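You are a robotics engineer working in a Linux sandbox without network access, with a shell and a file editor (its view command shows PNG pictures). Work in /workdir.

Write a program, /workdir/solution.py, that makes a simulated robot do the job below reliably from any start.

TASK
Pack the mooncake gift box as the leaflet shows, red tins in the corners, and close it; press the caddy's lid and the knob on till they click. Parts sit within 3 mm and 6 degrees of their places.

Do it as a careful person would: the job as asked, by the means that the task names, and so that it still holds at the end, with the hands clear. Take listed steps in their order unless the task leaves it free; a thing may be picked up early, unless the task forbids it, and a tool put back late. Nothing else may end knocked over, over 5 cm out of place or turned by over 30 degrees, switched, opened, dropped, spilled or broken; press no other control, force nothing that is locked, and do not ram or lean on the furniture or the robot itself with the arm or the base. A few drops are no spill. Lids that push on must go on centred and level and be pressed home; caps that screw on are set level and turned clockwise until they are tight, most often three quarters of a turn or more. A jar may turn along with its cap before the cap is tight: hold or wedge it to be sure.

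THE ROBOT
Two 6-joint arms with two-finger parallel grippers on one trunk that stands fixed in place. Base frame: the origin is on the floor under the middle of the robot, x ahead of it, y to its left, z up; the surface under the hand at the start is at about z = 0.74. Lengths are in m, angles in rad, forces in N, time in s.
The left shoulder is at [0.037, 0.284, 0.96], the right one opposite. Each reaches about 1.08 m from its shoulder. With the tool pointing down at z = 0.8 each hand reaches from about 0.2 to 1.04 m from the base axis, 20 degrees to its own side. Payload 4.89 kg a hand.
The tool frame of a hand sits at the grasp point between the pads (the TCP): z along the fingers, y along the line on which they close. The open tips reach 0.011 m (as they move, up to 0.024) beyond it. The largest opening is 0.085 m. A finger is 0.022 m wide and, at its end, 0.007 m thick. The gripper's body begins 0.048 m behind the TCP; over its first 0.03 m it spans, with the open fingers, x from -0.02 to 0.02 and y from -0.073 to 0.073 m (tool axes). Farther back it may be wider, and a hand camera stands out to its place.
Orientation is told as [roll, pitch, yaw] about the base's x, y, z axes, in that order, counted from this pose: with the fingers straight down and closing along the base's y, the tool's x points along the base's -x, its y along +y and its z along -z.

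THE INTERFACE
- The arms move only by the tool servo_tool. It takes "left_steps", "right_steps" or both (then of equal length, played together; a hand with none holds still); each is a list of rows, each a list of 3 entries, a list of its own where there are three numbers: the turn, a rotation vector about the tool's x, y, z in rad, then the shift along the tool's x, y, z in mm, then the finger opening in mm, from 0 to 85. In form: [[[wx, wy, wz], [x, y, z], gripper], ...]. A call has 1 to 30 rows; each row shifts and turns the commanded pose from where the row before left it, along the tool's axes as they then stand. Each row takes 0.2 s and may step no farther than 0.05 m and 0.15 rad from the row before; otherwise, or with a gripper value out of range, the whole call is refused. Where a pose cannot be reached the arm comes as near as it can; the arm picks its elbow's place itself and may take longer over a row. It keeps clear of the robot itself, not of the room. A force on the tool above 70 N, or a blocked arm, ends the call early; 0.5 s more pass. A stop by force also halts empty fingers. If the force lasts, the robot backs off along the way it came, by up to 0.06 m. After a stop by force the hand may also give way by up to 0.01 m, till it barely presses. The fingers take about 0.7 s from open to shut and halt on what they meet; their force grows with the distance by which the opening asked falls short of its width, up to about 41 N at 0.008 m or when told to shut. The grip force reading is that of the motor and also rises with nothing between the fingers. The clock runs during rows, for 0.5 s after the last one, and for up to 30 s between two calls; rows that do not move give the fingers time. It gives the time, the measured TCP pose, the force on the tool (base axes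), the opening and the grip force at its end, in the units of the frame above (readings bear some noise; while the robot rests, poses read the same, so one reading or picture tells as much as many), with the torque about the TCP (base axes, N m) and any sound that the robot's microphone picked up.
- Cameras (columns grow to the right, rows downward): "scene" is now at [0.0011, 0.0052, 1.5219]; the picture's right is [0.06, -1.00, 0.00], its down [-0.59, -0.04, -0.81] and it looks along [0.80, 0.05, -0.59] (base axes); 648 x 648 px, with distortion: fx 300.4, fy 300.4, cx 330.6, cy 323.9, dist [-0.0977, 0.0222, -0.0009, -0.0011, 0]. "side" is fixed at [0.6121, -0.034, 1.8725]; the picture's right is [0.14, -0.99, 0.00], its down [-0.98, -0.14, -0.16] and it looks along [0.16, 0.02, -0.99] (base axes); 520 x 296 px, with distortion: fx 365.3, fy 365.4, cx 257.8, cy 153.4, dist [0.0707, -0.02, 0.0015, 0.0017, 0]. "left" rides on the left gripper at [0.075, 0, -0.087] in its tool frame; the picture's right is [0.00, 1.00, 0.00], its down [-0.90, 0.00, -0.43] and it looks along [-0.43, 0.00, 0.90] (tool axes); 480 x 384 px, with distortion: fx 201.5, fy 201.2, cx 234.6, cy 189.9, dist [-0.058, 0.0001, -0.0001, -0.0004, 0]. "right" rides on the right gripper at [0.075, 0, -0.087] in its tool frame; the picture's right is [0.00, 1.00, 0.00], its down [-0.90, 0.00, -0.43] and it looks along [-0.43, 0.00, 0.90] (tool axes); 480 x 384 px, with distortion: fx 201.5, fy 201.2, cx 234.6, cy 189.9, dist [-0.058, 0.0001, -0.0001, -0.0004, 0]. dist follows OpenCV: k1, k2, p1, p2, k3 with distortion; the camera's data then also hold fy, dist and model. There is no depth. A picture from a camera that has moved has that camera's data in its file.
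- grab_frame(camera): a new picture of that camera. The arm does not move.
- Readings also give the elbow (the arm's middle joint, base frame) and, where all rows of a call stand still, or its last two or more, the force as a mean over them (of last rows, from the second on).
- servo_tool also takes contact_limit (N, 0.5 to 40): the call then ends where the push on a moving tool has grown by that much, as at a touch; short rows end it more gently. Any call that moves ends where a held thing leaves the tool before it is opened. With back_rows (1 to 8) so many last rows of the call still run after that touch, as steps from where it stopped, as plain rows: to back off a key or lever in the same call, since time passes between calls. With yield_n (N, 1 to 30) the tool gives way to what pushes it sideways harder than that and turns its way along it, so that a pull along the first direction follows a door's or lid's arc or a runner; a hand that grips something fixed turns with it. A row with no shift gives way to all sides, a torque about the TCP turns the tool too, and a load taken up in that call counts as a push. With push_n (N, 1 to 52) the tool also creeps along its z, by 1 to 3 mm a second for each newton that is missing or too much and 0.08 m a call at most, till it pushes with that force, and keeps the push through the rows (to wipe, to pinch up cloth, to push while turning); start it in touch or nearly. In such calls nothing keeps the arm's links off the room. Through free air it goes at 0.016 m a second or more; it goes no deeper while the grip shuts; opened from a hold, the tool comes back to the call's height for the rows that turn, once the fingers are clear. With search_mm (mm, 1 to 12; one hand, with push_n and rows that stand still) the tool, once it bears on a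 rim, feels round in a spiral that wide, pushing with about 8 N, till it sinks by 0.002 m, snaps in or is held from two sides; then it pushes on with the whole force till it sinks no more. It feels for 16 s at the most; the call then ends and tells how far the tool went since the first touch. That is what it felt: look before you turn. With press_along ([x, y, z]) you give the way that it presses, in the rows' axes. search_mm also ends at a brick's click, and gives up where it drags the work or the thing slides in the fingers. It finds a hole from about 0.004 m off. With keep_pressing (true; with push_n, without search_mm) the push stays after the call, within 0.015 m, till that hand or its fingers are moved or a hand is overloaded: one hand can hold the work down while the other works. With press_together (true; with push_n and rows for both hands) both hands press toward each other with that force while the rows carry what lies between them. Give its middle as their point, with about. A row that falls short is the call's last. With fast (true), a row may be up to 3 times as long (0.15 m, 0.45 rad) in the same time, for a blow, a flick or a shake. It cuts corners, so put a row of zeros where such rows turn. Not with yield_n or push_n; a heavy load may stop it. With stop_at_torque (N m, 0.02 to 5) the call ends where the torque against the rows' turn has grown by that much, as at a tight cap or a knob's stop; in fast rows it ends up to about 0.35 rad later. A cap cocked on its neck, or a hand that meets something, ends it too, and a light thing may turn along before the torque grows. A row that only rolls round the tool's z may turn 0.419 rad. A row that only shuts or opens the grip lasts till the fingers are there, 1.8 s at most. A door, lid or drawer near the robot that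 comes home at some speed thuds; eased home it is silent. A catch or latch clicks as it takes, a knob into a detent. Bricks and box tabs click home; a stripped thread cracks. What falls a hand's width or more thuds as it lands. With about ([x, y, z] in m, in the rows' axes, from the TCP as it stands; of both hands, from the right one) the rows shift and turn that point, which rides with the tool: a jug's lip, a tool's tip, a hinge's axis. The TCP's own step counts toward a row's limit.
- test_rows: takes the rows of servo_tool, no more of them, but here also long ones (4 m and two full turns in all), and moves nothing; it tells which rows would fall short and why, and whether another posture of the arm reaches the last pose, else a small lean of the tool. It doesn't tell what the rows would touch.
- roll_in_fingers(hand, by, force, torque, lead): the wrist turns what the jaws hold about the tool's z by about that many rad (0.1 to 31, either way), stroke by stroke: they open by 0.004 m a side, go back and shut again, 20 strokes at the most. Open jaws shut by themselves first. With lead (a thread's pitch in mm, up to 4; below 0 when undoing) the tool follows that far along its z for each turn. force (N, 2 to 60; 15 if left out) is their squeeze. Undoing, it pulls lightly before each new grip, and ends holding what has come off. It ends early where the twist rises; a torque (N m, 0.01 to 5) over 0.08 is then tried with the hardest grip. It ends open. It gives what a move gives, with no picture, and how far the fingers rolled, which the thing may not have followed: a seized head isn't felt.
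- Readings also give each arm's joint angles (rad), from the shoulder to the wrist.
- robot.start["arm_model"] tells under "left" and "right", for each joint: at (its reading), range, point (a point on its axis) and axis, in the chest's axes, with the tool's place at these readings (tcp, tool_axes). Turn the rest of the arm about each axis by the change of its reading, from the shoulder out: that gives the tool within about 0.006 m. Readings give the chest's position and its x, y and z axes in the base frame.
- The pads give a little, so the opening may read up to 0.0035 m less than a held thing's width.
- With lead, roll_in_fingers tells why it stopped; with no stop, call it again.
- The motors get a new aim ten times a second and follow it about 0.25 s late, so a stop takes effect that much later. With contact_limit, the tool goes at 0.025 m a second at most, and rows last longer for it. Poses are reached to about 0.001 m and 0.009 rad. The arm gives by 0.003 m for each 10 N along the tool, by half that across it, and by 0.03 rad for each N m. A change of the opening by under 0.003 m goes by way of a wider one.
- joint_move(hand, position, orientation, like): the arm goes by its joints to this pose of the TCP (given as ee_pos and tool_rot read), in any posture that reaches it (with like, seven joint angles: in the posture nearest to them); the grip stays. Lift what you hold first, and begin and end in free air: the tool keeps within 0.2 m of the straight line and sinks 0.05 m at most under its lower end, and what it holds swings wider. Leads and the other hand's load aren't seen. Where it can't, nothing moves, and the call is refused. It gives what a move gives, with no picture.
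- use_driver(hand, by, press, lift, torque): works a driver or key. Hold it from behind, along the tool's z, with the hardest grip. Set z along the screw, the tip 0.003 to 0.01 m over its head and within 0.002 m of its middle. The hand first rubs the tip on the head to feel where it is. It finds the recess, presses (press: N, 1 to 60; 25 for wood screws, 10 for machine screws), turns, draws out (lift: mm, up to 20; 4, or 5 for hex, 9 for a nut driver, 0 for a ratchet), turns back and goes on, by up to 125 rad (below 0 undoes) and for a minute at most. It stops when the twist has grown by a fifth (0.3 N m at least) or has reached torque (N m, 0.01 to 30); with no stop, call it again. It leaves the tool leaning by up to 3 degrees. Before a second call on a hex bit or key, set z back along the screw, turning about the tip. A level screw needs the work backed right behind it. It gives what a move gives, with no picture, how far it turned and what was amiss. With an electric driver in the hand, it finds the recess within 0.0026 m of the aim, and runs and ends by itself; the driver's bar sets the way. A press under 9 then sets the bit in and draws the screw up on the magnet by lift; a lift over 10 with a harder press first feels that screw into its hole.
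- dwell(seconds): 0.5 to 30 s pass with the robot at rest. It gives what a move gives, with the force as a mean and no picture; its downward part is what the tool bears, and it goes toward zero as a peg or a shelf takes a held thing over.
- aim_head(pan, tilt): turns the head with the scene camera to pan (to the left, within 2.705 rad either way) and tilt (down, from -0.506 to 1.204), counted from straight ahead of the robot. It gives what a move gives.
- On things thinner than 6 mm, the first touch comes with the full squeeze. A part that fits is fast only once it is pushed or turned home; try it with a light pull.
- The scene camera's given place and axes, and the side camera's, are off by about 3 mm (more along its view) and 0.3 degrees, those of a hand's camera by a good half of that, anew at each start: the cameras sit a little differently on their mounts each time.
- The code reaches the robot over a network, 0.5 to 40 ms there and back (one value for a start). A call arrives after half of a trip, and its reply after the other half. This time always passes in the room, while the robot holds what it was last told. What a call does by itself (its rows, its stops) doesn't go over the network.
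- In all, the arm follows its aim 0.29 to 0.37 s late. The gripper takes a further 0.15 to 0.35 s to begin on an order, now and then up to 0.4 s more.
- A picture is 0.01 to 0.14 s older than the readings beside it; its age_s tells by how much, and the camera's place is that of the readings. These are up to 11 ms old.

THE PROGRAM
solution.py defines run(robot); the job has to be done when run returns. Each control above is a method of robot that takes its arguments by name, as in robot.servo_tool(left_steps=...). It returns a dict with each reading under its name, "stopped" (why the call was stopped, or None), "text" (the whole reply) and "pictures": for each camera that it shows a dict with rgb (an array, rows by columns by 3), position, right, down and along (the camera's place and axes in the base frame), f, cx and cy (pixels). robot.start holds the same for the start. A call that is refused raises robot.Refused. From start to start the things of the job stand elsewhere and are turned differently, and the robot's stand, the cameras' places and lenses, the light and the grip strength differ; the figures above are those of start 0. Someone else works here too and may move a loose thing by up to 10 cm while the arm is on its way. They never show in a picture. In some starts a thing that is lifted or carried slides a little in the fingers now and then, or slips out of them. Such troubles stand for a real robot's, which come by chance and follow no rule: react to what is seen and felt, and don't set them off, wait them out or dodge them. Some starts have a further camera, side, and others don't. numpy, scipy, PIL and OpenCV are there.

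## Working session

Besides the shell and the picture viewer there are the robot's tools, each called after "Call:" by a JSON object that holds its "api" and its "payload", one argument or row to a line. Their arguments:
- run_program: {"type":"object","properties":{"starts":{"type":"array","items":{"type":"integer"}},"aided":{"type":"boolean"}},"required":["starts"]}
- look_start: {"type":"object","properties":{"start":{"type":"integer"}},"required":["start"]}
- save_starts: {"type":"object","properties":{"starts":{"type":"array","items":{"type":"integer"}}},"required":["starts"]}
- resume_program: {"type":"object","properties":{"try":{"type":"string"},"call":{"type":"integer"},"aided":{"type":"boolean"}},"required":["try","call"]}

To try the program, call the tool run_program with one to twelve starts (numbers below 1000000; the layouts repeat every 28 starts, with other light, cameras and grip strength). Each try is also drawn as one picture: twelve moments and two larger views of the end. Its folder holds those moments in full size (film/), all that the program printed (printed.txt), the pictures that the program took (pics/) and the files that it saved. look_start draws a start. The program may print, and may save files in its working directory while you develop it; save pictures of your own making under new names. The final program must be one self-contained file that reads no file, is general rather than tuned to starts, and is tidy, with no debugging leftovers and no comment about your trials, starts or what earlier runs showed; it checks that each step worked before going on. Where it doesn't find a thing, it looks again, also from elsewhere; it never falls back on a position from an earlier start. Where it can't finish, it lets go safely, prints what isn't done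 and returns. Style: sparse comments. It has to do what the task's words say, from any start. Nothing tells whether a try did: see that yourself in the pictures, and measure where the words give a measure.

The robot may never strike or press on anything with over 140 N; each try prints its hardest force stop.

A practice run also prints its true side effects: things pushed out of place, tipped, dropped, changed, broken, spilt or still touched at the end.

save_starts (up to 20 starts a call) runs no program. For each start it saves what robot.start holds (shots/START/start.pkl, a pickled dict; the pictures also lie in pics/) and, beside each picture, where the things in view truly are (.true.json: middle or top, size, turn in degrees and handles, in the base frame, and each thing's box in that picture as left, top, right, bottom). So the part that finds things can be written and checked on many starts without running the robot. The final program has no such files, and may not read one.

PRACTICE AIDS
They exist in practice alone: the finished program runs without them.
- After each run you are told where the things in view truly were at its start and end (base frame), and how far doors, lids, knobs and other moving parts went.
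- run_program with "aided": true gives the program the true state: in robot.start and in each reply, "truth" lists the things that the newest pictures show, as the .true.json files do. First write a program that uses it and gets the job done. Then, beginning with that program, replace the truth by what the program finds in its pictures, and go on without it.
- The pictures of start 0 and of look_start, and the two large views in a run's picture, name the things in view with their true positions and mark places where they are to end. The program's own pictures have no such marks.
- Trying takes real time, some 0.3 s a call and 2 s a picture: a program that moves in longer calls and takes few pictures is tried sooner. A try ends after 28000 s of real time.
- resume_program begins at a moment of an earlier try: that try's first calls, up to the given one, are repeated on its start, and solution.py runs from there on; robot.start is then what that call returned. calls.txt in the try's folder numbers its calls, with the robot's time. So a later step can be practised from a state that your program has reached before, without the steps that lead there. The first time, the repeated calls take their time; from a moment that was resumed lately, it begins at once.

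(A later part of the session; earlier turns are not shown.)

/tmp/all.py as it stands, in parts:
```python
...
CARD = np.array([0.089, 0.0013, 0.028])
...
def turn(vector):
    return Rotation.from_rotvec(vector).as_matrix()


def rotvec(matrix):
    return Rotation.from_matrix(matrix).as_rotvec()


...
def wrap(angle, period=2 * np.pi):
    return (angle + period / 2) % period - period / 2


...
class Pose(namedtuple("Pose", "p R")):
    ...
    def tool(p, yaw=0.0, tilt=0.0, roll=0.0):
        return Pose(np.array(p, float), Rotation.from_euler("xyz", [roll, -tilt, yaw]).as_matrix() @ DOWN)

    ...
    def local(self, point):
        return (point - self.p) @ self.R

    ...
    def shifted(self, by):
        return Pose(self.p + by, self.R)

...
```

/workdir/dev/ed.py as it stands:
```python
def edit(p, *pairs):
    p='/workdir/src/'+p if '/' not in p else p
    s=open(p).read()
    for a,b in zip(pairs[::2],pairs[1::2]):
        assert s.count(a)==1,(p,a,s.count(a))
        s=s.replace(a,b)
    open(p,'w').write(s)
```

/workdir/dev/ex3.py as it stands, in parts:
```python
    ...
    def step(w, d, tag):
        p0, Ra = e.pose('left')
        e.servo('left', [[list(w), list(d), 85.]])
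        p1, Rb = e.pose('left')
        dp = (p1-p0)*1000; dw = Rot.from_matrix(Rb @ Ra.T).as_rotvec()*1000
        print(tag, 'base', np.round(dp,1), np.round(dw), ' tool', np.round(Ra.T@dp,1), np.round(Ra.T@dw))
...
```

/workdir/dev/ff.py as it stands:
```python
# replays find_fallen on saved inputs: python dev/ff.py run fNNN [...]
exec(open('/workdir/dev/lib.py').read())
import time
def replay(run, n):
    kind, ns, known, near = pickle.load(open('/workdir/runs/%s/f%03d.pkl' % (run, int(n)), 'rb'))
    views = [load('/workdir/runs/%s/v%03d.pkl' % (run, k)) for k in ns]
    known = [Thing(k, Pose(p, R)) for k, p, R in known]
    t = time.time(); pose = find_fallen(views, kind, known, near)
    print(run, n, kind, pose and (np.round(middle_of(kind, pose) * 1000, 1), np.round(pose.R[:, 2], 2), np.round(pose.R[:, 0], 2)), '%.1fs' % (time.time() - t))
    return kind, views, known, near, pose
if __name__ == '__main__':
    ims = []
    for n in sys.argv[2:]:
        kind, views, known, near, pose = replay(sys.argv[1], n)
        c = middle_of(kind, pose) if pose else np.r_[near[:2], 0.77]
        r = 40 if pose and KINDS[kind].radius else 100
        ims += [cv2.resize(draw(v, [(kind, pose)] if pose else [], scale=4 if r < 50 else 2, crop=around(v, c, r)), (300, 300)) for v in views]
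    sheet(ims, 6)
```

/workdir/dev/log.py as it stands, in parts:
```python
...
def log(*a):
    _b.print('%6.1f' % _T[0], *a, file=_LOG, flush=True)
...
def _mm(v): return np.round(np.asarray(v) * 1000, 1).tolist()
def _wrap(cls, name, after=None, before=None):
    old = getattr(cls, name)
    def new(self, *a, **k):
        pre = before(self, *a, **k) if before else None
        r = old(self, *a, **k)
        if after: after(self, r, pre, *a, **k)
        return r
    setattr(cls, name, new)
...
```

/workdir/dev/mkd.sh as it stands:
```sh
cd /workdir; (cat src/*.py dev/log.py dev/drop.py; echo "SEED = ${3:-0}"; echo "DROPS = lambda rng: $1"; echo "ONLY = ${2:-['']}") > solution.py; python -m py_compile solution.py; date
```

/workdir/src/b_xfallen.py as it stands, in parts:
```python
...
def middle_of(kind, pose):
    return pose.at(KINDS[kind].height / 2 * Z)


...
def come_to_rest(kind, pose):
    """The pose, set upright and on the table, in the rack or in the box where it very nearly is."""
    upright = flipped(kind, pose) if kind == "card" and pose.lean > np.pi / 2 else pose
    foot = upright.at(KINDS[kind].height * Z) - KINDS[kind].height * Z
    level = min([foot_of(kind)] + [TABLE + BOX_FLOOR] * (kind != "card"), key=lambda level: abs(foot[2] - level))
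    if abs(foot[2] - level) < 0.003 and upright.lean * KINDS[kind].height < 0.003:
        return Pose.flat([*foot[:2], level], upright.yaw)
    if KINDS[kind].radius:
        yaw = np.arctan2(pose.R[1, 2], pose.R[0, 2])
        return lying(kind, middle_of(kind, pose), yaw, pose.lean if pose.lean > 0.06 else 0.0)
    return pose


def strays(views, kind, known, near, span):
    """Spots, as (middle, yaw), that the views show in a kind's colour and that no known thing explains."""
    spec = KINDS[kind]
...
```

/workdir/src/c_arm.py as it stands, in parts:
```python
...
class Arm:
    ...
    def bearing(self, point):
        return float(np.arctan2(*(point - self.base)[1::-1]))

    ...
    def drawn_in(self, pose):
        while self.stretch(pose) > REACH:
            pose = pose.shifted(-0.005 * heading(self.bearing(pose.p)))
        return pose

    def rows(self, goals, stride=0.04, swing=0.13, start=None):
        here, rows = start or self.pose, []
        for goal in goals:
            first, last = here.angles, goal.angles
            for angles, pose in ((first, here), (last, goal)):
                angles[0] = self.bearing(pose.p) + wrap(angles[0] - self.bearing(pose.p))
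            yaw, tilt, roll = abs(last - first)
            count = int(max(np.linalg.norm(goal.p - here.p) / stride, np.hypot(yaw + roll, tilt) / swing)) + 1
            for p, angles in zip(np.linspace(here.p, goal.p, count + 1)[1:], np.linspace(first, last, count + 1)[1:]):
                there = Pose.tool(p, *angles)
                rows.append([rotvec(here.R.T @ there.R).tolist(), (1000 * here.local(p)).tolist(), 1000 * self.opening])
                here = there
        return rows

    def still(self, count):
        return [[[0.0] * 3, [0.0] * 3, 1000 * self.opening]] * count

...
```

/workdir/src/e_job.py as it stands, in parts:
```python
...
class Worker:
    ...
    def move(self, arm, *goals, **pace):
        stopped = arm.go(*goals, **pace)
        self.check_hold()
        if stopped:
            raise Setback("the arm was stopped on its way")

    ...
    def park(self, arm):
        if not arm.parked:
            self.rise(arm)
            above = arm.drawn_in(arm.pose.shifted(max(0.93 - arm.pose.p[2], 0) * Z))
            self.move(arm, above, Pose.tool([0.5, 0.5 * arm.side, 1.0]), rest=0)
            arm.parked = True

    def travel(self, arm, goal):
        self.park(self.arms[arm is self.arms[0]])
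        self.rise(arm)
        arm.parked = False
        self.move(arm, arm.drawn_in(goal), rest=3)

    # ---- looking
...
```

View /workdir/pics/m.png

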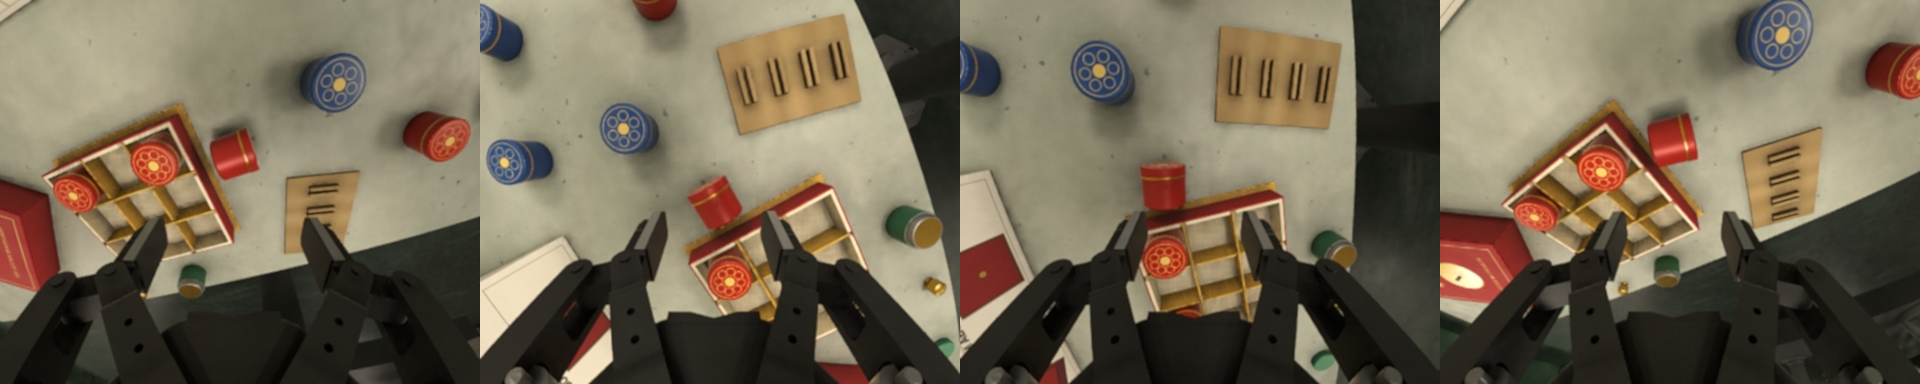

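```bash
cd /workdir; grep -n "start=" src/*.py dev/log.py dev/drop.py; python - <<'E'
exec(open('/workdir/dev/ed.py').read())
s=open('src/c_arm.py').read()
a=s.index('    def rows(self'); b=s.index('    def still(self')
s=s[:a]+'''    def way(self, goals, stride=0.04, swing=0.13):
        """Evenly spaced poses from the present one through the goals."""
        poses = [self.pose]
        for goal in goals:
            here = poses[-1]
            first, last = here.angles, goal.angles
            for angles, pose in ((first, here), (last, goal)):
                angles[0] = self.bearing(pose.p) + wrap(angles[0] - self.bearing(pose.p))
            yaw, tilt, roll = abs(last - first)
            count = int(max(np.linalg.norm(goal.p - here.p) / stride, np.hypot(yaw + roll, tilt) / swing)) + 1
            steps = np.linspace(np.r_[here.p, first], np.r_[goal.p, last], count + 1)[1:]
            poses += [Pose.tool(step[:3], *step[3:]) for step in steps]
        return poses

    def route(self, *goals):
        """Poses that lead through the goals, drawn in where they would be out of reach."""
        return [self.drawn_in(pose) for pose in self.way(goals)[1:]]

    def rows(self, goals, stride=0.04, swing=0.13):
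        poses = self.way(goals, stride, swing)
        return [[rotvec(here.R.T @ there.R).tolist(), (1000 * here.local(there.p)).tolist(), 1000 * self.opening]
                for here, there in zip(poses, poses[1:])]

'''+s[b:]
open('src/c_arm.py','w').write(s)
edit('e_job.py','''            above = arm.drawn_in(arm.pose.shifted(max(0.93 - arm.pose.p[2], 0) * Z))
            self.move(arm, above, Pose.tool([0.5, 0.5 * arm.side, 1.0]), rest=0)
''','''            above = arm.pose.shifted(max(0.93 - arm.pose.p[2], 0) * Z)
            self.move(arm, *arm.route(above, Pose.tool([0.5, 0.5 * arm.side, 1.0])), rest=0)
''','''        self.move(arm, arm.drawn_in(goal), rest=3)
''','''        self.move(arm, *arm.route(goal), rest=3)
''')
E
cat >> dev/log.py <<'E'
def _went(arm, r, pre, *goals, **k):
    off, ang = np.linalg.norm(arm.pose.p - goals[-1].p), np.linalg.norm(rotvec(arm.pose.R.T @ goals[-1].R))
    if not r and (off > 0.012 or ang > 0.08) and k.get('rest', 2):
        log('  SHORT', arm.hand, _mm(goals[-1].p), np.round(goals[-1].angles, 2), 'off %.3f ang %.2f' % (off, ang), 'q', arm.reply[arm.hand + '_joint angles'], arm.reply['text'][-260:].replace('\n', ' | '))
_wrap(Arm, 'go', _went)
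E
sh dev/mkd.sh "{'red tin %d' % rng.integers(1,5): [rng.uniform(0.3,0.99)], 'blue tin %d' % rng.integers(1,5): [rng.uniform(0.6,0.99)], 'divider %d' % rng.integers(1,5): [rng.uniform(0.3,0.99)]}" "['']" 6
```

```text
src/c_arm.py:74:    def rows(self, goals, stride=0.04, swing=0.13, start=None):
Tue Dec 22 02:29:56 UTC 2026
```

Call:
{"api": "run_program", "payload": {
  "starts": [168,169,170,172,173,174,175,177,178]
}}

```text
start 168: the program ran to its end; ended at 519 s after 234 calls; force stops 0; side effects: none; picture: runs/035_start168/film.png
truly, at the start (base frame, m): 
truly, at the end (base frame, m): mooncake box base middle [0.875, 0.131, 0.758], turned 94.0 degrees; slotted card divider middle [0.783, -0.043, 0.741], turned -60.0 degrees; slotted card divider middle [0.877, 0.102, 0.761], turned 4.0 degrees; slotted card divider middle [0.753, -0.186, 0.759], turned -80.0 degrees; slotted card divider middle [0.789, -0.179, 0.759], turned -80.0 degrees; lotus mooncake tin middle [0.665, 0.113, 0.762], turned -106.0 degrees; lotus mooncake tin middle [0.983, -0.215, 0.762], turned -3.0 degrees; lotus mooncake tin middle [0.736, -0.037, 0.762], turned 110.0 degrees; lotus mooncake tin middle [0.882, -0.088, 0.762], turned -169.0 degrees; bean mooncake tin middle [0.873, -0.182, 0.762], turned -80.0 degrees; bean mooncake tin middle [0.864, -0.332, 0.762], turned 173.0 degrees; bean mooncake tin middle [0.967, -0.068, 0.762], turned 67.0 degrees; bean mooncake tin middle [0.762, -0.346, 0.762], turned -96.0 degrees; tea caddy middle [0.639, 0.195, 0.76], turned -116.0 degrees; mooncake box lid middle [0.879, 0.403, 0.771], turned 14.0 degrees; tea caddy lid middle [0.663, 0.279, 0.746], turned 144.0 degrees
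Setback: the divider slipped out of the fingers.
Setback: the fingers missed the divider.
Setback: the fingers missed the divider.
Setback: the fingers missed the divider.
Setback: the fingers missed the divider.
Setback: the fingers missed the divider.
Setback: the fingers missed the divider.
Not done: divider 2, divider 3, divider 4, red tin 1, red tin 2, red tin 3, red tin 4, blue tin 1, blue tin 2, blue tin 3, blue tin 4, caddy's lid, closed caddy, knob, last check, box lid.

start 169: the program ran to its end; ended at 1114 s after 576 calls; force stops 0; side effects: none; picture: runs/035_start169/film.png
truly, at the start (base frame, m): 
truly, at the end (base frame, m): mooncake box base middle [0.829, 0.05, 0.758], turned -89.0 degrees; slotted card divider middle [0.829, 0.079, 0.761], turned 1.0 degrees; slotted card divider middle [0.83, 0.021, 0.761], turned -179.0 degrees; slotted card divider middle [0.859, 0.05, 0.761], turned -89.0 degrees; slotted card divider middle [0.8, 0.05, 0.761], turned -89.0 degrees; lotus mooncake tin middle [0.885, 0.108, 0.769], turned -79.0 degrees; lotus mooncake tin middle [0.771, 0.107, 0.769], turned -57.0 degrees; lotus mooncake tin middle [0.773, -0.008, 0.769], turned 145.0 degrees; lotus mooncake tin middle [0.886, -0.006, 0.769], turned -33.0 degrees; bean mooncake tin middle [0.886, 0.051, 0.769], turned -177.0 degrees; bean mooncake tin middle [0.829, 0.107, 0.769], turned 112.0 degrees; bean mooncake tin middle [0.773, 0.05, 0.769], turned -74.0 degrees; bean mooncake tin middle [0.829, -0.006, 0.769], turned -63.0 degrees; tea caddy middle [0.829, 0.051, 0.767], turned 66.0 degrees; mooncake box lid middle [0.83, 0.05, 0.775], turned -89.0 degrees; tea caddy lid middle [0.829, 0.051, 0.785], turned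 37.0 degrees
Setback: the divider slipped out of the fingers.
Setback: the divider slipped out of the fingers.
Setback: the red tin slipped out of the fingers.
Setback: the blue tin has moved.
Setback: the blue tin slipped out of the fingers.
Setback: the blue tin slipped out of the fingers.
The box is packed and closed.

start 170: the program ran to its end; ended at 1238 s after 620 calls; force stops 0; side effects: none; picture: runs/035_start170/film.png
truly, at the start (base frame, m): 
truly, at the end (base frame, m): mooncake box base middle [0.882, 0.09, 0.758], turned -21.0 degrees; slotted card divider middle [0.893, 0.118, 0.761], turned -21.0 degrees; slotted card divider middle [0.872, 0.064, 0.761], turned -21.0 degrees; slotted card divider middle [0.91, 0.08, 0.761], turned -111.0 degrees; slotted card divider middle [0.856, 0.101, 0.761], turned -111.0 degrees; lotus mooncake tin middle [0.956, 0.123, 0.769], turned 59.0 degrees; lotus mooncake tin middle [0.809, 0.057, 0.769], turned 94.0 degrees; lotus mooncake tin middle [0.915, 0.017, 0.769], turned 69.0 degrees; lotus mooncake tin middle [0.85, 0.165, 0.769], turned -133.0 degrees; bean mooncake tin middle [0.936, 0.068, 0.769], turned -168.0 degrees; bean mooncake tin middle [0.829, 0.111, 0.769], turned -54.0 degrees; bean mooncake tin middle [0.862, 0.037, 0.769], turned -18.0 degrees; bean mooncake tin middle [0.903, 0.144, 0.769], turned -12.0 degrees; tea caddy middle [0.882, 0.09, 0.767], turned -74.0 degrees; mooncake box lid middle [0.883, 0.091, 0.775], turned -21.0 degrees; brass lid knob middle [0.883, 0.091, 0.809], turned -32.0 degrees
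Setback: the divider slipped out of the fingers.
Setback: the fingers missed the red tin.
Setback: the red tin slipped out of the fingers.
Setback: the blue tin slipped out of the fingers.
Setback: the blue tin slipped out of the fingers.
The box is packed and closed.

start 172: the program ran to its end; ended at 1188 s after 627 calls; force stops 0; side effects: none; picture: runs/035_start172/film.png
truly, at the start (base frame, m): 
truly, at the end (base frame, m): mooncake box base middle [0.878, -0.052, 0.758], turned -5.0 degrees; slotted card divider middle [0.88, -0.023, 0.761], turned 175.0 degrees; slotted card divider middle [0.876, -0.081, 0.761], turned 176.0 degrees; slotted card divider middle [0.907, -0.054, 0.761], turned -94.0 degrees; slotted card divider middle [0.849, -0.049, 0.761], turned -94.0 degrees; lotus mooncake tin middle [0.825, 0.01, 0.769], turned -81.0 degrees; lotus mooncake tin middle [0.817, -0.104, 0.769], turned 179.0 degrees; lotus mooncake tin middle [0.929, -0.114, 0.769], turned 41.0 degrees; lotus mooncake tin middle [0.939, 0.0, 0.769], turned 98.0 degrees; bean mooncake tin middle [0.873, -0.109, 0.769], turned 160.0 degrees; bean mooncake tin middle [0.882, 0.005, 0.769], turned 98.0 degrees; bean mooncake tin middle [0.933, -0.057, 0.769], turned -94.0 degrees; bean mooncake tin middle [0.821, -0.047, 0.769], turned 146.0 degrees; tea caddy middle [0.878, -0.053, 0.767], turned -178.0 degrees; mooncake box lid middle [0.877, -0.051, 0.775], turned -95.0 degrees; tea caddy lid middle [0.878, -0.053, 0.785], turned 137.0 degrees
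Setback: the divider slipped out of the fingers.
Setback: the red tin slipped out of the fingers.
Setback: the blue tin slipped out of the fingers.
Setback: the blue tin slipped out of the fingers.
The box is packed and closed.

start 173: the program ran to its end; ended at 1165 s after 601 calls; force stops 0; side effects: none; picture: runs/035_start173/film.png
truly, at the start (base frame, m): 
truly, at the end (base frame, m): mooncake box base middle [0.869, 0.148, 0.758], turned 7.0 degrees; slotted card divider middle [0.866, 0.176, 0.761], turned 7.0 degrees; slotted card divider middle [0.873, 0.119, 0.761], turned 7.0 degrees; slotted card divider middle [0.84, 0.144, 0.761], turned 97.0 degrees; slotted card divider middle [0.898, 0.152, 0.761], turned -83.0 degrees; lotus mooncake tin middle [0.932, 0.099, 0.769], turned 74.0 degrees; lotus mooncake tin middle [0.918, 0.211, 0.769], turned 126.0 degrees; lotus mooncake tin middle [0.805, 0.197, 0.769], turned 175.0 degrees; lotus mooncake tin middle [0.82, 0.084, 0.769], turned 136.0 degrees; bean mooncake tin middle [0.926, 0.154, 0.769], turned 7.0 degrees; bean mooncake tin middle [0.876, 0.091, 0.769], turned 118.0 degrees; bean mooncake tin middle [0.862, 0.204, 0.769], turned 26.0 degrees; bean mooncake tin middle [0.813, 0.141, 0.769], turned 115.0 degrees; tea caddy middle [0.868, 0.149, 0.767], turned 9.0 degrees; mooncake box lid middle [0.868, 0.147, 0.775], turned 7.0 degrees; tea caddy lid middle [0.868, 0.149, 0.785], turned -119.0 degrees
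Setback: the divider slipped out of the fingers.
Setback: the divider has moved.
Setback: the red tin slipped out of the fingers.
Setback: the blue tin slipped out of the fingers.
The box is packed and closed.

start 174: the program ran to its end; ended at 1120 s after 576 calls; force stops 0; side effects: none; picture: runs/035_start174/film.png
truly, at the start (base frame, m): 
truly, at the end (base frame, m): mooncake box base middle [0.85, 0.101, 0.758], turned -88.0 degrees; slotted card divider middle [0.849, 0.13, 0.761], turned 2.0 degrees; slotted card divider middle [0.851, 0.072, 0.761], turned 2.0 degrees; slotted card divider middle [0.879, 0.102, 0.761], turned -88.0 degrees; slotted card divider middle [0.821, 0.1, 0.761], turned -88.0 degrees; lotus mooncake tin middle [0.794, 0.043, 0.769], turned 112.0 degrees; lotus mooncake tin middle [0.79, 0.157, 0.769], turned -41.0 degrees; lotus mooncake tin middle [0.904, 0.161, 0.769], turned 58.0 degrees; lotus mooncake tin middle [0.908, 0.046, 0.769], turned -88.0 degrees; bean mooncake tin middle [0.852, 0.044, 0.769], turned 24.0 degrees; bean mooncake tin middle [0.793, 0.099, 0.769], turned -42.0 degrees; bean mooncake tin middle [0.907, 0.104, 0.769], turned 76.0 degrees; bean mooncake tin middle [0.848, 0.159, 0.769], turned -158.0 degrees; tea caddy middle [0.849, 0.101, 0.767], turned -48.0 degrees; mooncake box lid middle [0.849, 0.102, 0.775], turned 92.0 degrees; tea caddy lid middle [0.849, 0.101, 0.785], turned 35.0 degrees
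Setback: the divider slipped out of the fingers.
Setback: the red tin slipped out of the fingers.
Setback: the blue tin slipped out of the fingers.
The box is packed and closed.

start 175: the program ran to its end; ended at 1059 s after 537 calls; force stops 0; side effects: none; picture: runs/035_start175/film.png
truly, at the start (base frame, m): 
truly, at the end (base frame, m): mooncake box base middle [0.828, -0.052, 0.758], turned -90.0 degrees; slotted card divider middle [0.828, -0.022, 0.761], turned -180.0 degrees; slotted card divider middle [0.828, -0.08, 0.761], turned -180.0 degrees; slotted card divider middle [0.857, -0.051, 0.761], turned -90.0 degrees; slotted card divider middle [0.799, -0.051, 0.761], turned -90.0 degrees; lotus mooncake tin middle [0.77, -0.109, 0.769], turned 129.0 degrees; lotus mooncake tin middle [0.77, 0.006, 0.769], turned 78.0 degrees; lotus mooncake tin middle [0.884, 0.005, 0.769], turned -74.0 degrees; lotus mooncake tin middle [0.885, -0.109, 0.769], turned -11.0 degrees; bean mooncake tin middle [0.827, 0.005, 0.769], turned 94.0 degrees; bean mooncake tin middle [0.829, -0.108, 0.769], turned -120.0 degrees; bean mooncake tin middle [0.771, -0.052, 0.769], turned 111.0 degrees; bean mooncake tin middle [0.884, -0.051, 0.769], turned 178.0 degrees; tea caddy middle [0.828, -0.052, 0.767], turned 39.0 degrees; mooncake box lid middle [0.827, -0.052, 0.775], turned -90.0 degrees; tea caddy lid middle [0.828, -0.052, 0.785], turned -76.0 degrees
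Setback: the divider slipped out of the fingers.
Setback: the red tin slipped out of the fingers.
Setback: the fingers missed the red tin.
Setback: the red tin has moved.
Setback: the blue tin slipped out of the fingers.
The box is packed and closed.

start 177: the program ran to its end; ended at 1120 s after 571 calls; force stops 0; side effects: none; picture: runs/035_start177/film.png
truly, at the start (base frame, m): 
truly, at the end (base frame, m): mooncake box base middle [0.761, 0.045, 0.758], turned 97.0 degrees; slotted card divider middle [0.756, 0.073, 0.761], turned 7.0 degrees; slotted card divider middle [0.764, 0.016, 0.761], turned -173.0 degrees; slotted card divider middle [0.789, 0.048, 0.761], turned -83.0 degrees; slotted card divider middle [0.731, 0.041, 0.761], turned -83.0 degrees; lotus mooncake tin middle [0.696, 0.093, 0.769], turned 40.0 degrees; lotus mooncake tin middle [0.824, -0.004, 0.769], turned 179.0 degrees; lotus mooncake tin middle [0.81, 0.109, 0.769], turned -14.0 degrees; lotus mooncake tin middle [0.711, -0.019, 0.769], turned -154.0 degrees; bean mooncake tin middle [0.817, 0.051, 0.769], turned 130.0 degrees; bean mooncake tin middle [0.704, 0.037, 0.769], turned 94.0 degrees; bean mooncake tin middle [0.752, 0.102, 0.769], turned -37.0 degrees; bean mooncake tin middle [0.768, -0.011, 0.769], turned -80.0 degrees; tea caddy middle [0.76, 0.044, 0.767], turned -120.0 degrees; mooncake box lid middle [0.759, 0.044, 0.775], turned -83.0 degrees; tea caddy lid middle [0.76, 0.044, 0.785], turned 60.0 degrees
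Setback: the divider slipped out of the fingers.
Setback: the fingers missed the red tin.
Setback: the red tin has moved.
Setback: the red tin slipped out of the fingers.
Setback: the blue tin slipped out of the fingers.
The box is packed and closed.

start 178: the program ran to its end; ended at 1096 s after 572 calls; force stops 0; side effects: none; picture: runs/035_start178/film.png
truly, at the start (base frame, m): 
truly, at the end (base frame, m): mooncake box base middle [0.827, 0.02, 0.758], turned -88.0 degrees; slotted card divider middle [0.826, 0.049, 0.761], turned 1.0 degrees; slotted card divider middle [0.828, -0.009, 0.761], turned -179.0 degrees; slotted card divider middle [0.856, 0.02, 0.761], turned -88.0 degrees; slotted card divider middle [0.798, 0.019, 0.761], turned -89.0 degrees; lotus mooncake tin middle [0.771, -0.038, 0.769], turned 35.0 degrees; lotus mooncake tin middle [0.768, 0.076, 0.769], turned -136.0 degrees; lotus mooncake tin middle [0.882, 0.078, 0.769], turned -36.0 degrees; lotus mooncake tin middle [0.885, -0.035, 0.769], turned 5.0 degrees; bean mooncake tin middle [0.825, 0.076, 0.769], turned 113.0 degrees; bean mooncake tin middle [0.827, -0.038, 0.769], turned 138.0 degrees; bean mooncake tin middle [0.885, 0.021, 0.769], turned 52.0 degrees; bean mooncake tin middle [0.77, 0.018, 0.769], turned 124.0 degrees; tea caddy middle [0.826, 0.019, 0.767], turned -132.0 degrees; mooncake box lid middle [0.827, 0.021, 0.775], turned 2.0 degrees; tea caddy lid middle [0.826, 0.019, 0.785], turned -52.0 degrees
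Setback: the divider slipped out of the fingers.
Setback: the red tin slipped out of the fingers.
Setback: the blue tin slipped out of the fingers.
Setback: the caddy's lid doesn't click.
The box is packed and closed.
```

```bash
cd /workdir; grep -h SHORT runs/035_*/log.txt | cut -c1-330 | head; echo; grep -A16 DROP runs/035_start168/log.txt | cut -c1-170; grep -c . /dev/null; grep -E "pick card|FALLEN|grip " runs/035_start168/log.txt | tail -16 | cut -c1-150; echo; grep -B16 -A22 "doesn't click" runs/035_start178/log.txt | cut -c1-170; grep -B8 -A4 "divider has moved" runs/035_start173/log.txt | cut -c1-170
```

```text
 195.2   DROP card [820.5, 21.1, 814.1]
 197.3 PRINT Setback: the divider slipped out of the fingers.
 219.4   FALLEN v034 card near [820.5, 21.1, 814.1] ('at', [796.2, -35.0, 741.1], 'axis', [0.86, 0.51, 0.07])
 219.4 STEP insert_divider ['divider 2']
 219.4   DO relocate
 219.4  pick card right tilt 0.0 cost 1.65 grip [-3.5, -23.3, 14.9] 28.0
 234.3    see v035 card [784.2, -42.1] d [0.0, 0.0] dyaw 0.0 
 239.8    feel 4 asked -77.3 went [0.3, 2.7, -72.8] True F [0.7, -0.1, 1.4] T [-0.02, 0.06, -0.02]
 242.6    grip 20.0 -> 19.2 5.1
 244.8    grip 34.0 -> 33.6 0.1
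 246.3 PRINT Setback: the fingers missed the divider.
 270.9   FALLEN v041 card near [784.2, -42.1, 740.1] ('at', [800.6, -32.8, 741.1], 'axis', [0.85, 0.52, -0.06])
 270.9 STEP insert_divider ['divider 2']
 270.9   DO relocate
 270.9  pick card left tilt 0.0 cost 1.11 grip [18.5, -23.8, 14.0] 28.0
 286.7    see v042 card [788.7, -40.1] d [0.0, 0.0] dyaw 0.0 
 292.3    feel 4 asked -76.9 went [-2.9, -3.3, -72.7] True F [-0.3, 0.3, 0.4] T [0.03, -0.01, 0.01]
0
 329.6   FALLEN v048 card near [788.7, -40.1, 741.9] ('at', [797.2, -34.7, 741.1], 'axis', [0.86, 0.52, -0.05])
 329.6  pick card right tilt 0.0 cost 2.22 grip [-3.5, -23.8, 14.0] 28.0
 349.6    grip 20.0 -> 20.6 0.4
 351.1    grip 38.0 -> 38.5 0.0
 377.1   FALLEN v055 card near [785.2, -41.9, 741.8] ('at', [793.7, -37.0, 741.3], 'axis', [0.86, 0.51, -0.05])
 377.1  pick card left tilt 0.0 cost 2.45 grip [18.5, -23.8, 14.0] 28.0
 405.0    grip 20.0 -> 19.7 0.1
 407.1    grip 34.0 -> 33.5 0.0
 436.8   FALLEN v062 card near [781.7, -44.2, 742.0] ('at', [788.4, -39.5, 741.2], 'axis', [0.86, 0.5, -0.05])
 436.8  pick card right tilt 0.0 cost 1.02 grip [-76.0, -21.6, 14.0] 28.0
 457.5    grip 20.0 -> 19.5 0.0
 459.2    grip 38.0 -> 37.6 0.0
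 485.1   FALLEN v069 card near [776.3, -46.6, 741.8] ('at', [785.7, -41.1, 741.6], 'axis', [0.85, 0.52, -0.05])
 485.1  pick card right tilt 0.0 cost 1.52 grip [59.5, -23.8, 14.0] 28.0
 510.2    grip 20.0 -> 21.2 3.5
 512.6    grip 38.0 -> 38.2 0.0

 920.0    see v109 box [826.7, 20.0] d [0.0, 0.0] dyaw -0.9 
 920.0    check v109 blue [0.4, -0.6]
 920.0 STEP press_on ['cap', 'caddy']
 920.0  pick cap right tilt 0.0 cost 0.26 grip [0.0, 0.0, 23.1] 49.4
 923.5    see v110 cap [668.0, 115.7] d [0.8, -0.8] dyaw 0.0 
 928.6    feel 4 asked -73.5 went [-0.3, 0.5, -73.5] False F [0.0, 0.0, -1.0] T [-0.05, -0.02, -0.03]
 931.9    grip 41.4 -> 49.9 21.0
 934.8    inhand v111 cap d [0.1, -0.2, 0.5] rot [0.0, 0.0, -0.0] sup 1.00 seen 0.71 w 49.9
 937.0    inhand v112 cap d [-0.1, -0.0, 0.3] rot [0.0, 0.0, -0.0] sup 1.00 seen 0.71 w 49.9
 937.0    see v112 caddy [652.0, -9.5] d [-0.1, 0.0] dyaw 0.0 
 938.0    grip 0.0 -> 49.9 21.0
 944.8    feel 3 asked -24.0 went [-0.5, 0.2, -18.0] True F [-0.4, -0.3, 2.1] T [-0.01, 0.02, 0.01]
 944.8    lower left 1.8 off [-0.1, 0.7] rot [0.0, -0.0, -0.2]
 946.6    feel 10 asked -9.8 went [1.3, 0.6, -4.1] True F [-0.1, 0.1, 1.6] T [-0.05, 0.01, 0.0]
 947.9    feel 16 asked -5.7 went [-0.5, 0.1, -0.7] False F [-0.1, -0.7, 11.0] T [-0.08, -0.01, 0.01]
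 949.1    feel 22 asked -5.0 went [0.4, -0.1, -1.0] False F [-2.1, -1.8, 20.0] T [-0.27, -0.05, 0.01]
 949.1 PRINT Setback: the caddy's lid doesn't click.
 949.1   DO put_back
 960.0    feel 4 asked -58.0 went [0.0, 0.7, -50.7] True F [-0.1, -0.1, 0.5] T [-0.01, -0.06, 0.01]
 960.0    lower left -0.9 off [0.4, 0.7] rot [-0.0, -3.0, -0.0]
 961.2    grip 56.4 -> 56.4 0.0
 962.6   DID put_down [668.0, 115.7, 740.0] lean 0.00
 962.6 STEP press_on ['cap', 'caddy']
 962.6  pick cap right tilt 0.0 cost 0.26 grip [0.0, 0.0, 23.1] 49.4
 965.0    see v113 cap [667.8, 115.6] d [-0.2, -0.1] dyaw 0.0 
 970.1    feel 4 asked -73.3 went [1.3, -1.7, -73.0] False F [-0.1, 0.3, -0.4] T [0.02, 0.0, -0.01]
 975.0    grip 41.4 -> 49.5 20.6
 977.9    inhand v114 cap d [0.3, -0.2, 0.3] rot [0.0, -0.0, -0.0] sup 1.00 seen 0.69 w 49.5
 980.1    inhand v115 cap d [-0.0, -0.0, 0.1] rot [-0.0, 0.0, 0.0] sup 1.00 seen 0.69 w 49.5
 980.1    see v115 caddy [651.2, -8.8] d [0.2, 0.5] dyaw 0.0 
 981.1    grip 0.0 -> 49.5 20.4
 988.0    feel 3 asked -24.0 went [0.1, 0.4, -19.0] True F [0.1, -0.6, 1.2] T [-0.01, -0.04, 0.01]
 988.0    lower left 1.4 off [0.4, 0.3] rot [-2.0, 5.0, 3.8]
 989.4   !! right stopped in row 4 (right hand): the force on the tool changed by as much as was asked; the commanded pose now lies on the row's line, as far along as the
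 989.4    feel 10 asked -9.4 went [0.0, 0.1, -0.8] True F [0.3, -0.5, -0.4] T [-0.03, -0.01, 0.0]
 990.8    grip 56.4 -> 56.5 0.1
 991.9 STEP pack ['closed caddy']
 991.9  pick tea right tilt 0.0 cost 0.23 grip [0.0, 0.0, 54.6] 49.4
 994.5    see v116 tea [650.0, -8.7] d [-1.2, 0.2] dyaw 0.0 
 335.5    feel 7 asked -26.0 went [0.1, 1.5, -22.5] False F [-0.8, 0.3, 5.7] T [0.07, 0.04, 0.03]
 337.2    grip 18.0 -> 18.0 0.0
 341.5    see v048 box [867.6, 145.6] d [-0.5, 1.7] dyaw 2.8 
 341.5    check v048 card [0.0, 0.0]
 341.5 STEP insert_divider ['divider 4']
 341.5  pick card left tilt 0.0 cost 0.27 grip [0.0, 0.0, 36.5] 2.0
 346.8    see v050 card [781.7, -41.6] d [0.0, 0.0] dyaw 0.0 LOST
 346.8    GONE v050 card [781.7, -41.6]
 346.8 PRINT Setback: the divider has moved.
 374.2   FALLEN v056 card near [781.7, -41.6, 745.0] ('at', [777.7, -41.9, 743.8], 'axis', [0.99, 0.17, -0.03])
 374.2 STEP insert_divider ['divider 4']
 374.2   DO hand_over
 374.2  pick card right tilt 0.0 cost 0.75 grip [56.0, -21.6, 14.0] 28.0
```

```bash
cd /workdir; python dev/ff.py 035_start168 34 69;  grep -E "feel|grip " runs/035_start168/log.txt | tail -18 | cut -c1-150; echo; for s in 169 170 172 173 174 175 177 178; do grep -A4 -E "pick card.* 28.0$" runs/035_start$s/log.txt | grep -E "pick|feel|grip " | cut -c1-140; done
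```

```text
035_start168 34 card (array([796.2, -35. , 741.1]), array([0.86, 0.51, 0.07]), array([-0.51,  0.86,  0.  ])) 6.6s
035_start168 69 card (array([785.7, -41.1, 741.6]), array([ 0.85,  0.52, -0.05]), array([ 0.52, -0.85,  0.  ])) 5.7s
 298.3    grip 20.0 -> 20.4 0.6
 299.8    grip 38.0 -> 38.4 0.1
 329.6  pick card right tilt 0.0 cost 2.22 grip [-3.5, -23.8, 14.0] 28.0
 343.6    feel 4 asked -77.0 went [-3.9, -2.0, -73.3] True F [0.2, -0.1, -0.3] T [0.0, 0.0, 0.01]
 349.6    grip 20.0 -> 20.6 0.4
 351.1    grip 38.0 -> 38.5 0.0
 377.1  pick card left tilt 0.0 cost 2.45 grip [18.5, -23.8, 14.0] 28.0
 399.0    feel 4 asked -77.3 went [-3.7, -1.8, -73.2] True F [-1.2, 0.3, 1.1] T [0.01, -0.01, 0.01]
 405.0    grip 20.0 -> 19.7 0.1
 407.1    grip 34.0 -> 33.5 0.0
 436.8  pick card right tilt 0.0 cost 1.02 grip [-76.0, -21.6, 14.0] 28.0
 454.7    feel 4 asked -76.5 went [-2.9, -0.5, -72.8] True F [-1.2, -0.2, 0.1] T [-0.03, 0.0, -0.01]
 457.5    grip 20.0 -> 19.5 0.0
 459.2    grip 38.0 -> 37.6 0.0
 485.1  pick card right tilt 0.0 cost 1.52 grip [59.5, -23.8, 14.0] 28.0
 504.2    feel 4 asked -77.2 went [-3.0, -2.9, -73.8] True F [-0.3, 0.1, -0.2] T [0.03, -0.04, 0.02]
 510.2    grip 20.0 -> 21.2 3.5
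 512.6    grip 38.0 -> 38.2 0.0

 359.0  pick card left tilt 0.0 cost 1.37 grip [-52.5, -23.8, 14.0] 28.0
 380.5    feel 4 asked -76.8 went [-3.9, -1.3, -77.8] False F [-0.4, -0.5, -0.6] T [0.0, -0.02, -0.01]
 386.8    grip 20.0 -> 28.0 23.8
 374.2  pick card right tilt 0.0 cost 0.75 grip [56.0, -21.6, 14.0] 28.0
 387.4    feel 4 asked -77.0 went [-1.2, -2.6, -73.7] True F [-0.3, 0.0, 1.0] T [-0.03, 0.0, -0.02]
 393.8    grip 20.0 -> 27.9 20.6
 222.6  pick card right tilt -0.0 cost 1.60 grip [-79.5, -23.8, 14.0] 28.0
 241.2    feel 4 asked -76.7 went [14.6, 35.7, -79.3] False F [0.1, -0.2, 0.0] T [-0.02, -0.01, 0.01]
 247.8    grip 20.0 -> 28.5 19.6
 203.1  pick card right tilt -0.0 cost 1.41 grip [52.5, -23.8, 14.0] 28.0
 219.8    feel 4 asked -77.1 went [-0.6, 3.5, -77.0] False F [-0.4, -0.7, 0.1] T [0.02, -0.01, -0.04]
 226.4    grip 20.0 -> 28.2 43.3
 277.5  pick card right tilt 0.0 cost 0.73 grip [-56.0, -21.6, 14.0] 28.0
 296.4    feel 4 asked -76.5 went [-4.2, 1.3, -76.4] False F [0.5, 0.7, 0.2] T [0.01, -0.03, 0.0]
 301.3    grip 20.0 -> 27.9 20.9
```

View /workdir/pics/m.png

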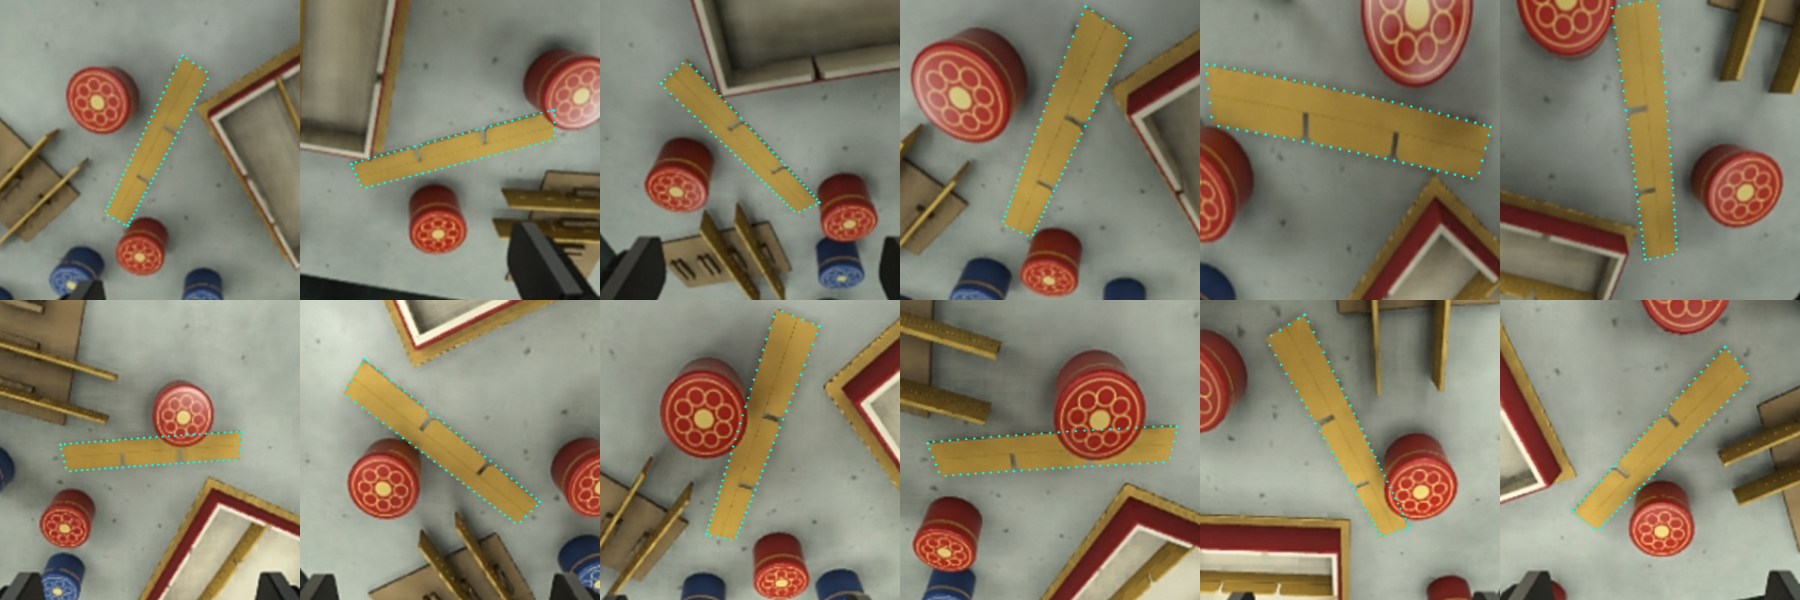

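```bash
cd /workdir; python - <<'E'
exec(open('/workdir/dev/ed.py').read())
edit('b_xfallen.py','''pose.lean if pose.lean > 0.06 else 0.0)
    return pose
''','''pose.lean if pose.lean > 0.06 else 0.0)
    if kind == "card" and abs(pose.R[2, 2]) < 0.12 * abs(pose.R[2, 1]):
        axes = pose.R @ turn(np.arctan(pose.R[2, 2] / pose.R[2, 1]) * X)
        return Pose(middle_of(kind, pose) - CARD[2] / 2 * axes[:, 2], axes)
    return pose
''','''"""The pose, set upright and on the table, in the rack or in the box where it very nearly is."""''',
'''"""The pose, set flat, or upright on the table, in the rack or in the box, where it very nearly is."""''')
E
sh dev/mkd.sh "{'divider %d' % k: [rng.uniform(0.2,0.99)] for k in rng.choice([1,2,3,4],2,replace=False)}" "['divider']" 7
```

```text
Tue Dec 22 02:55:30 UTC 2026
```

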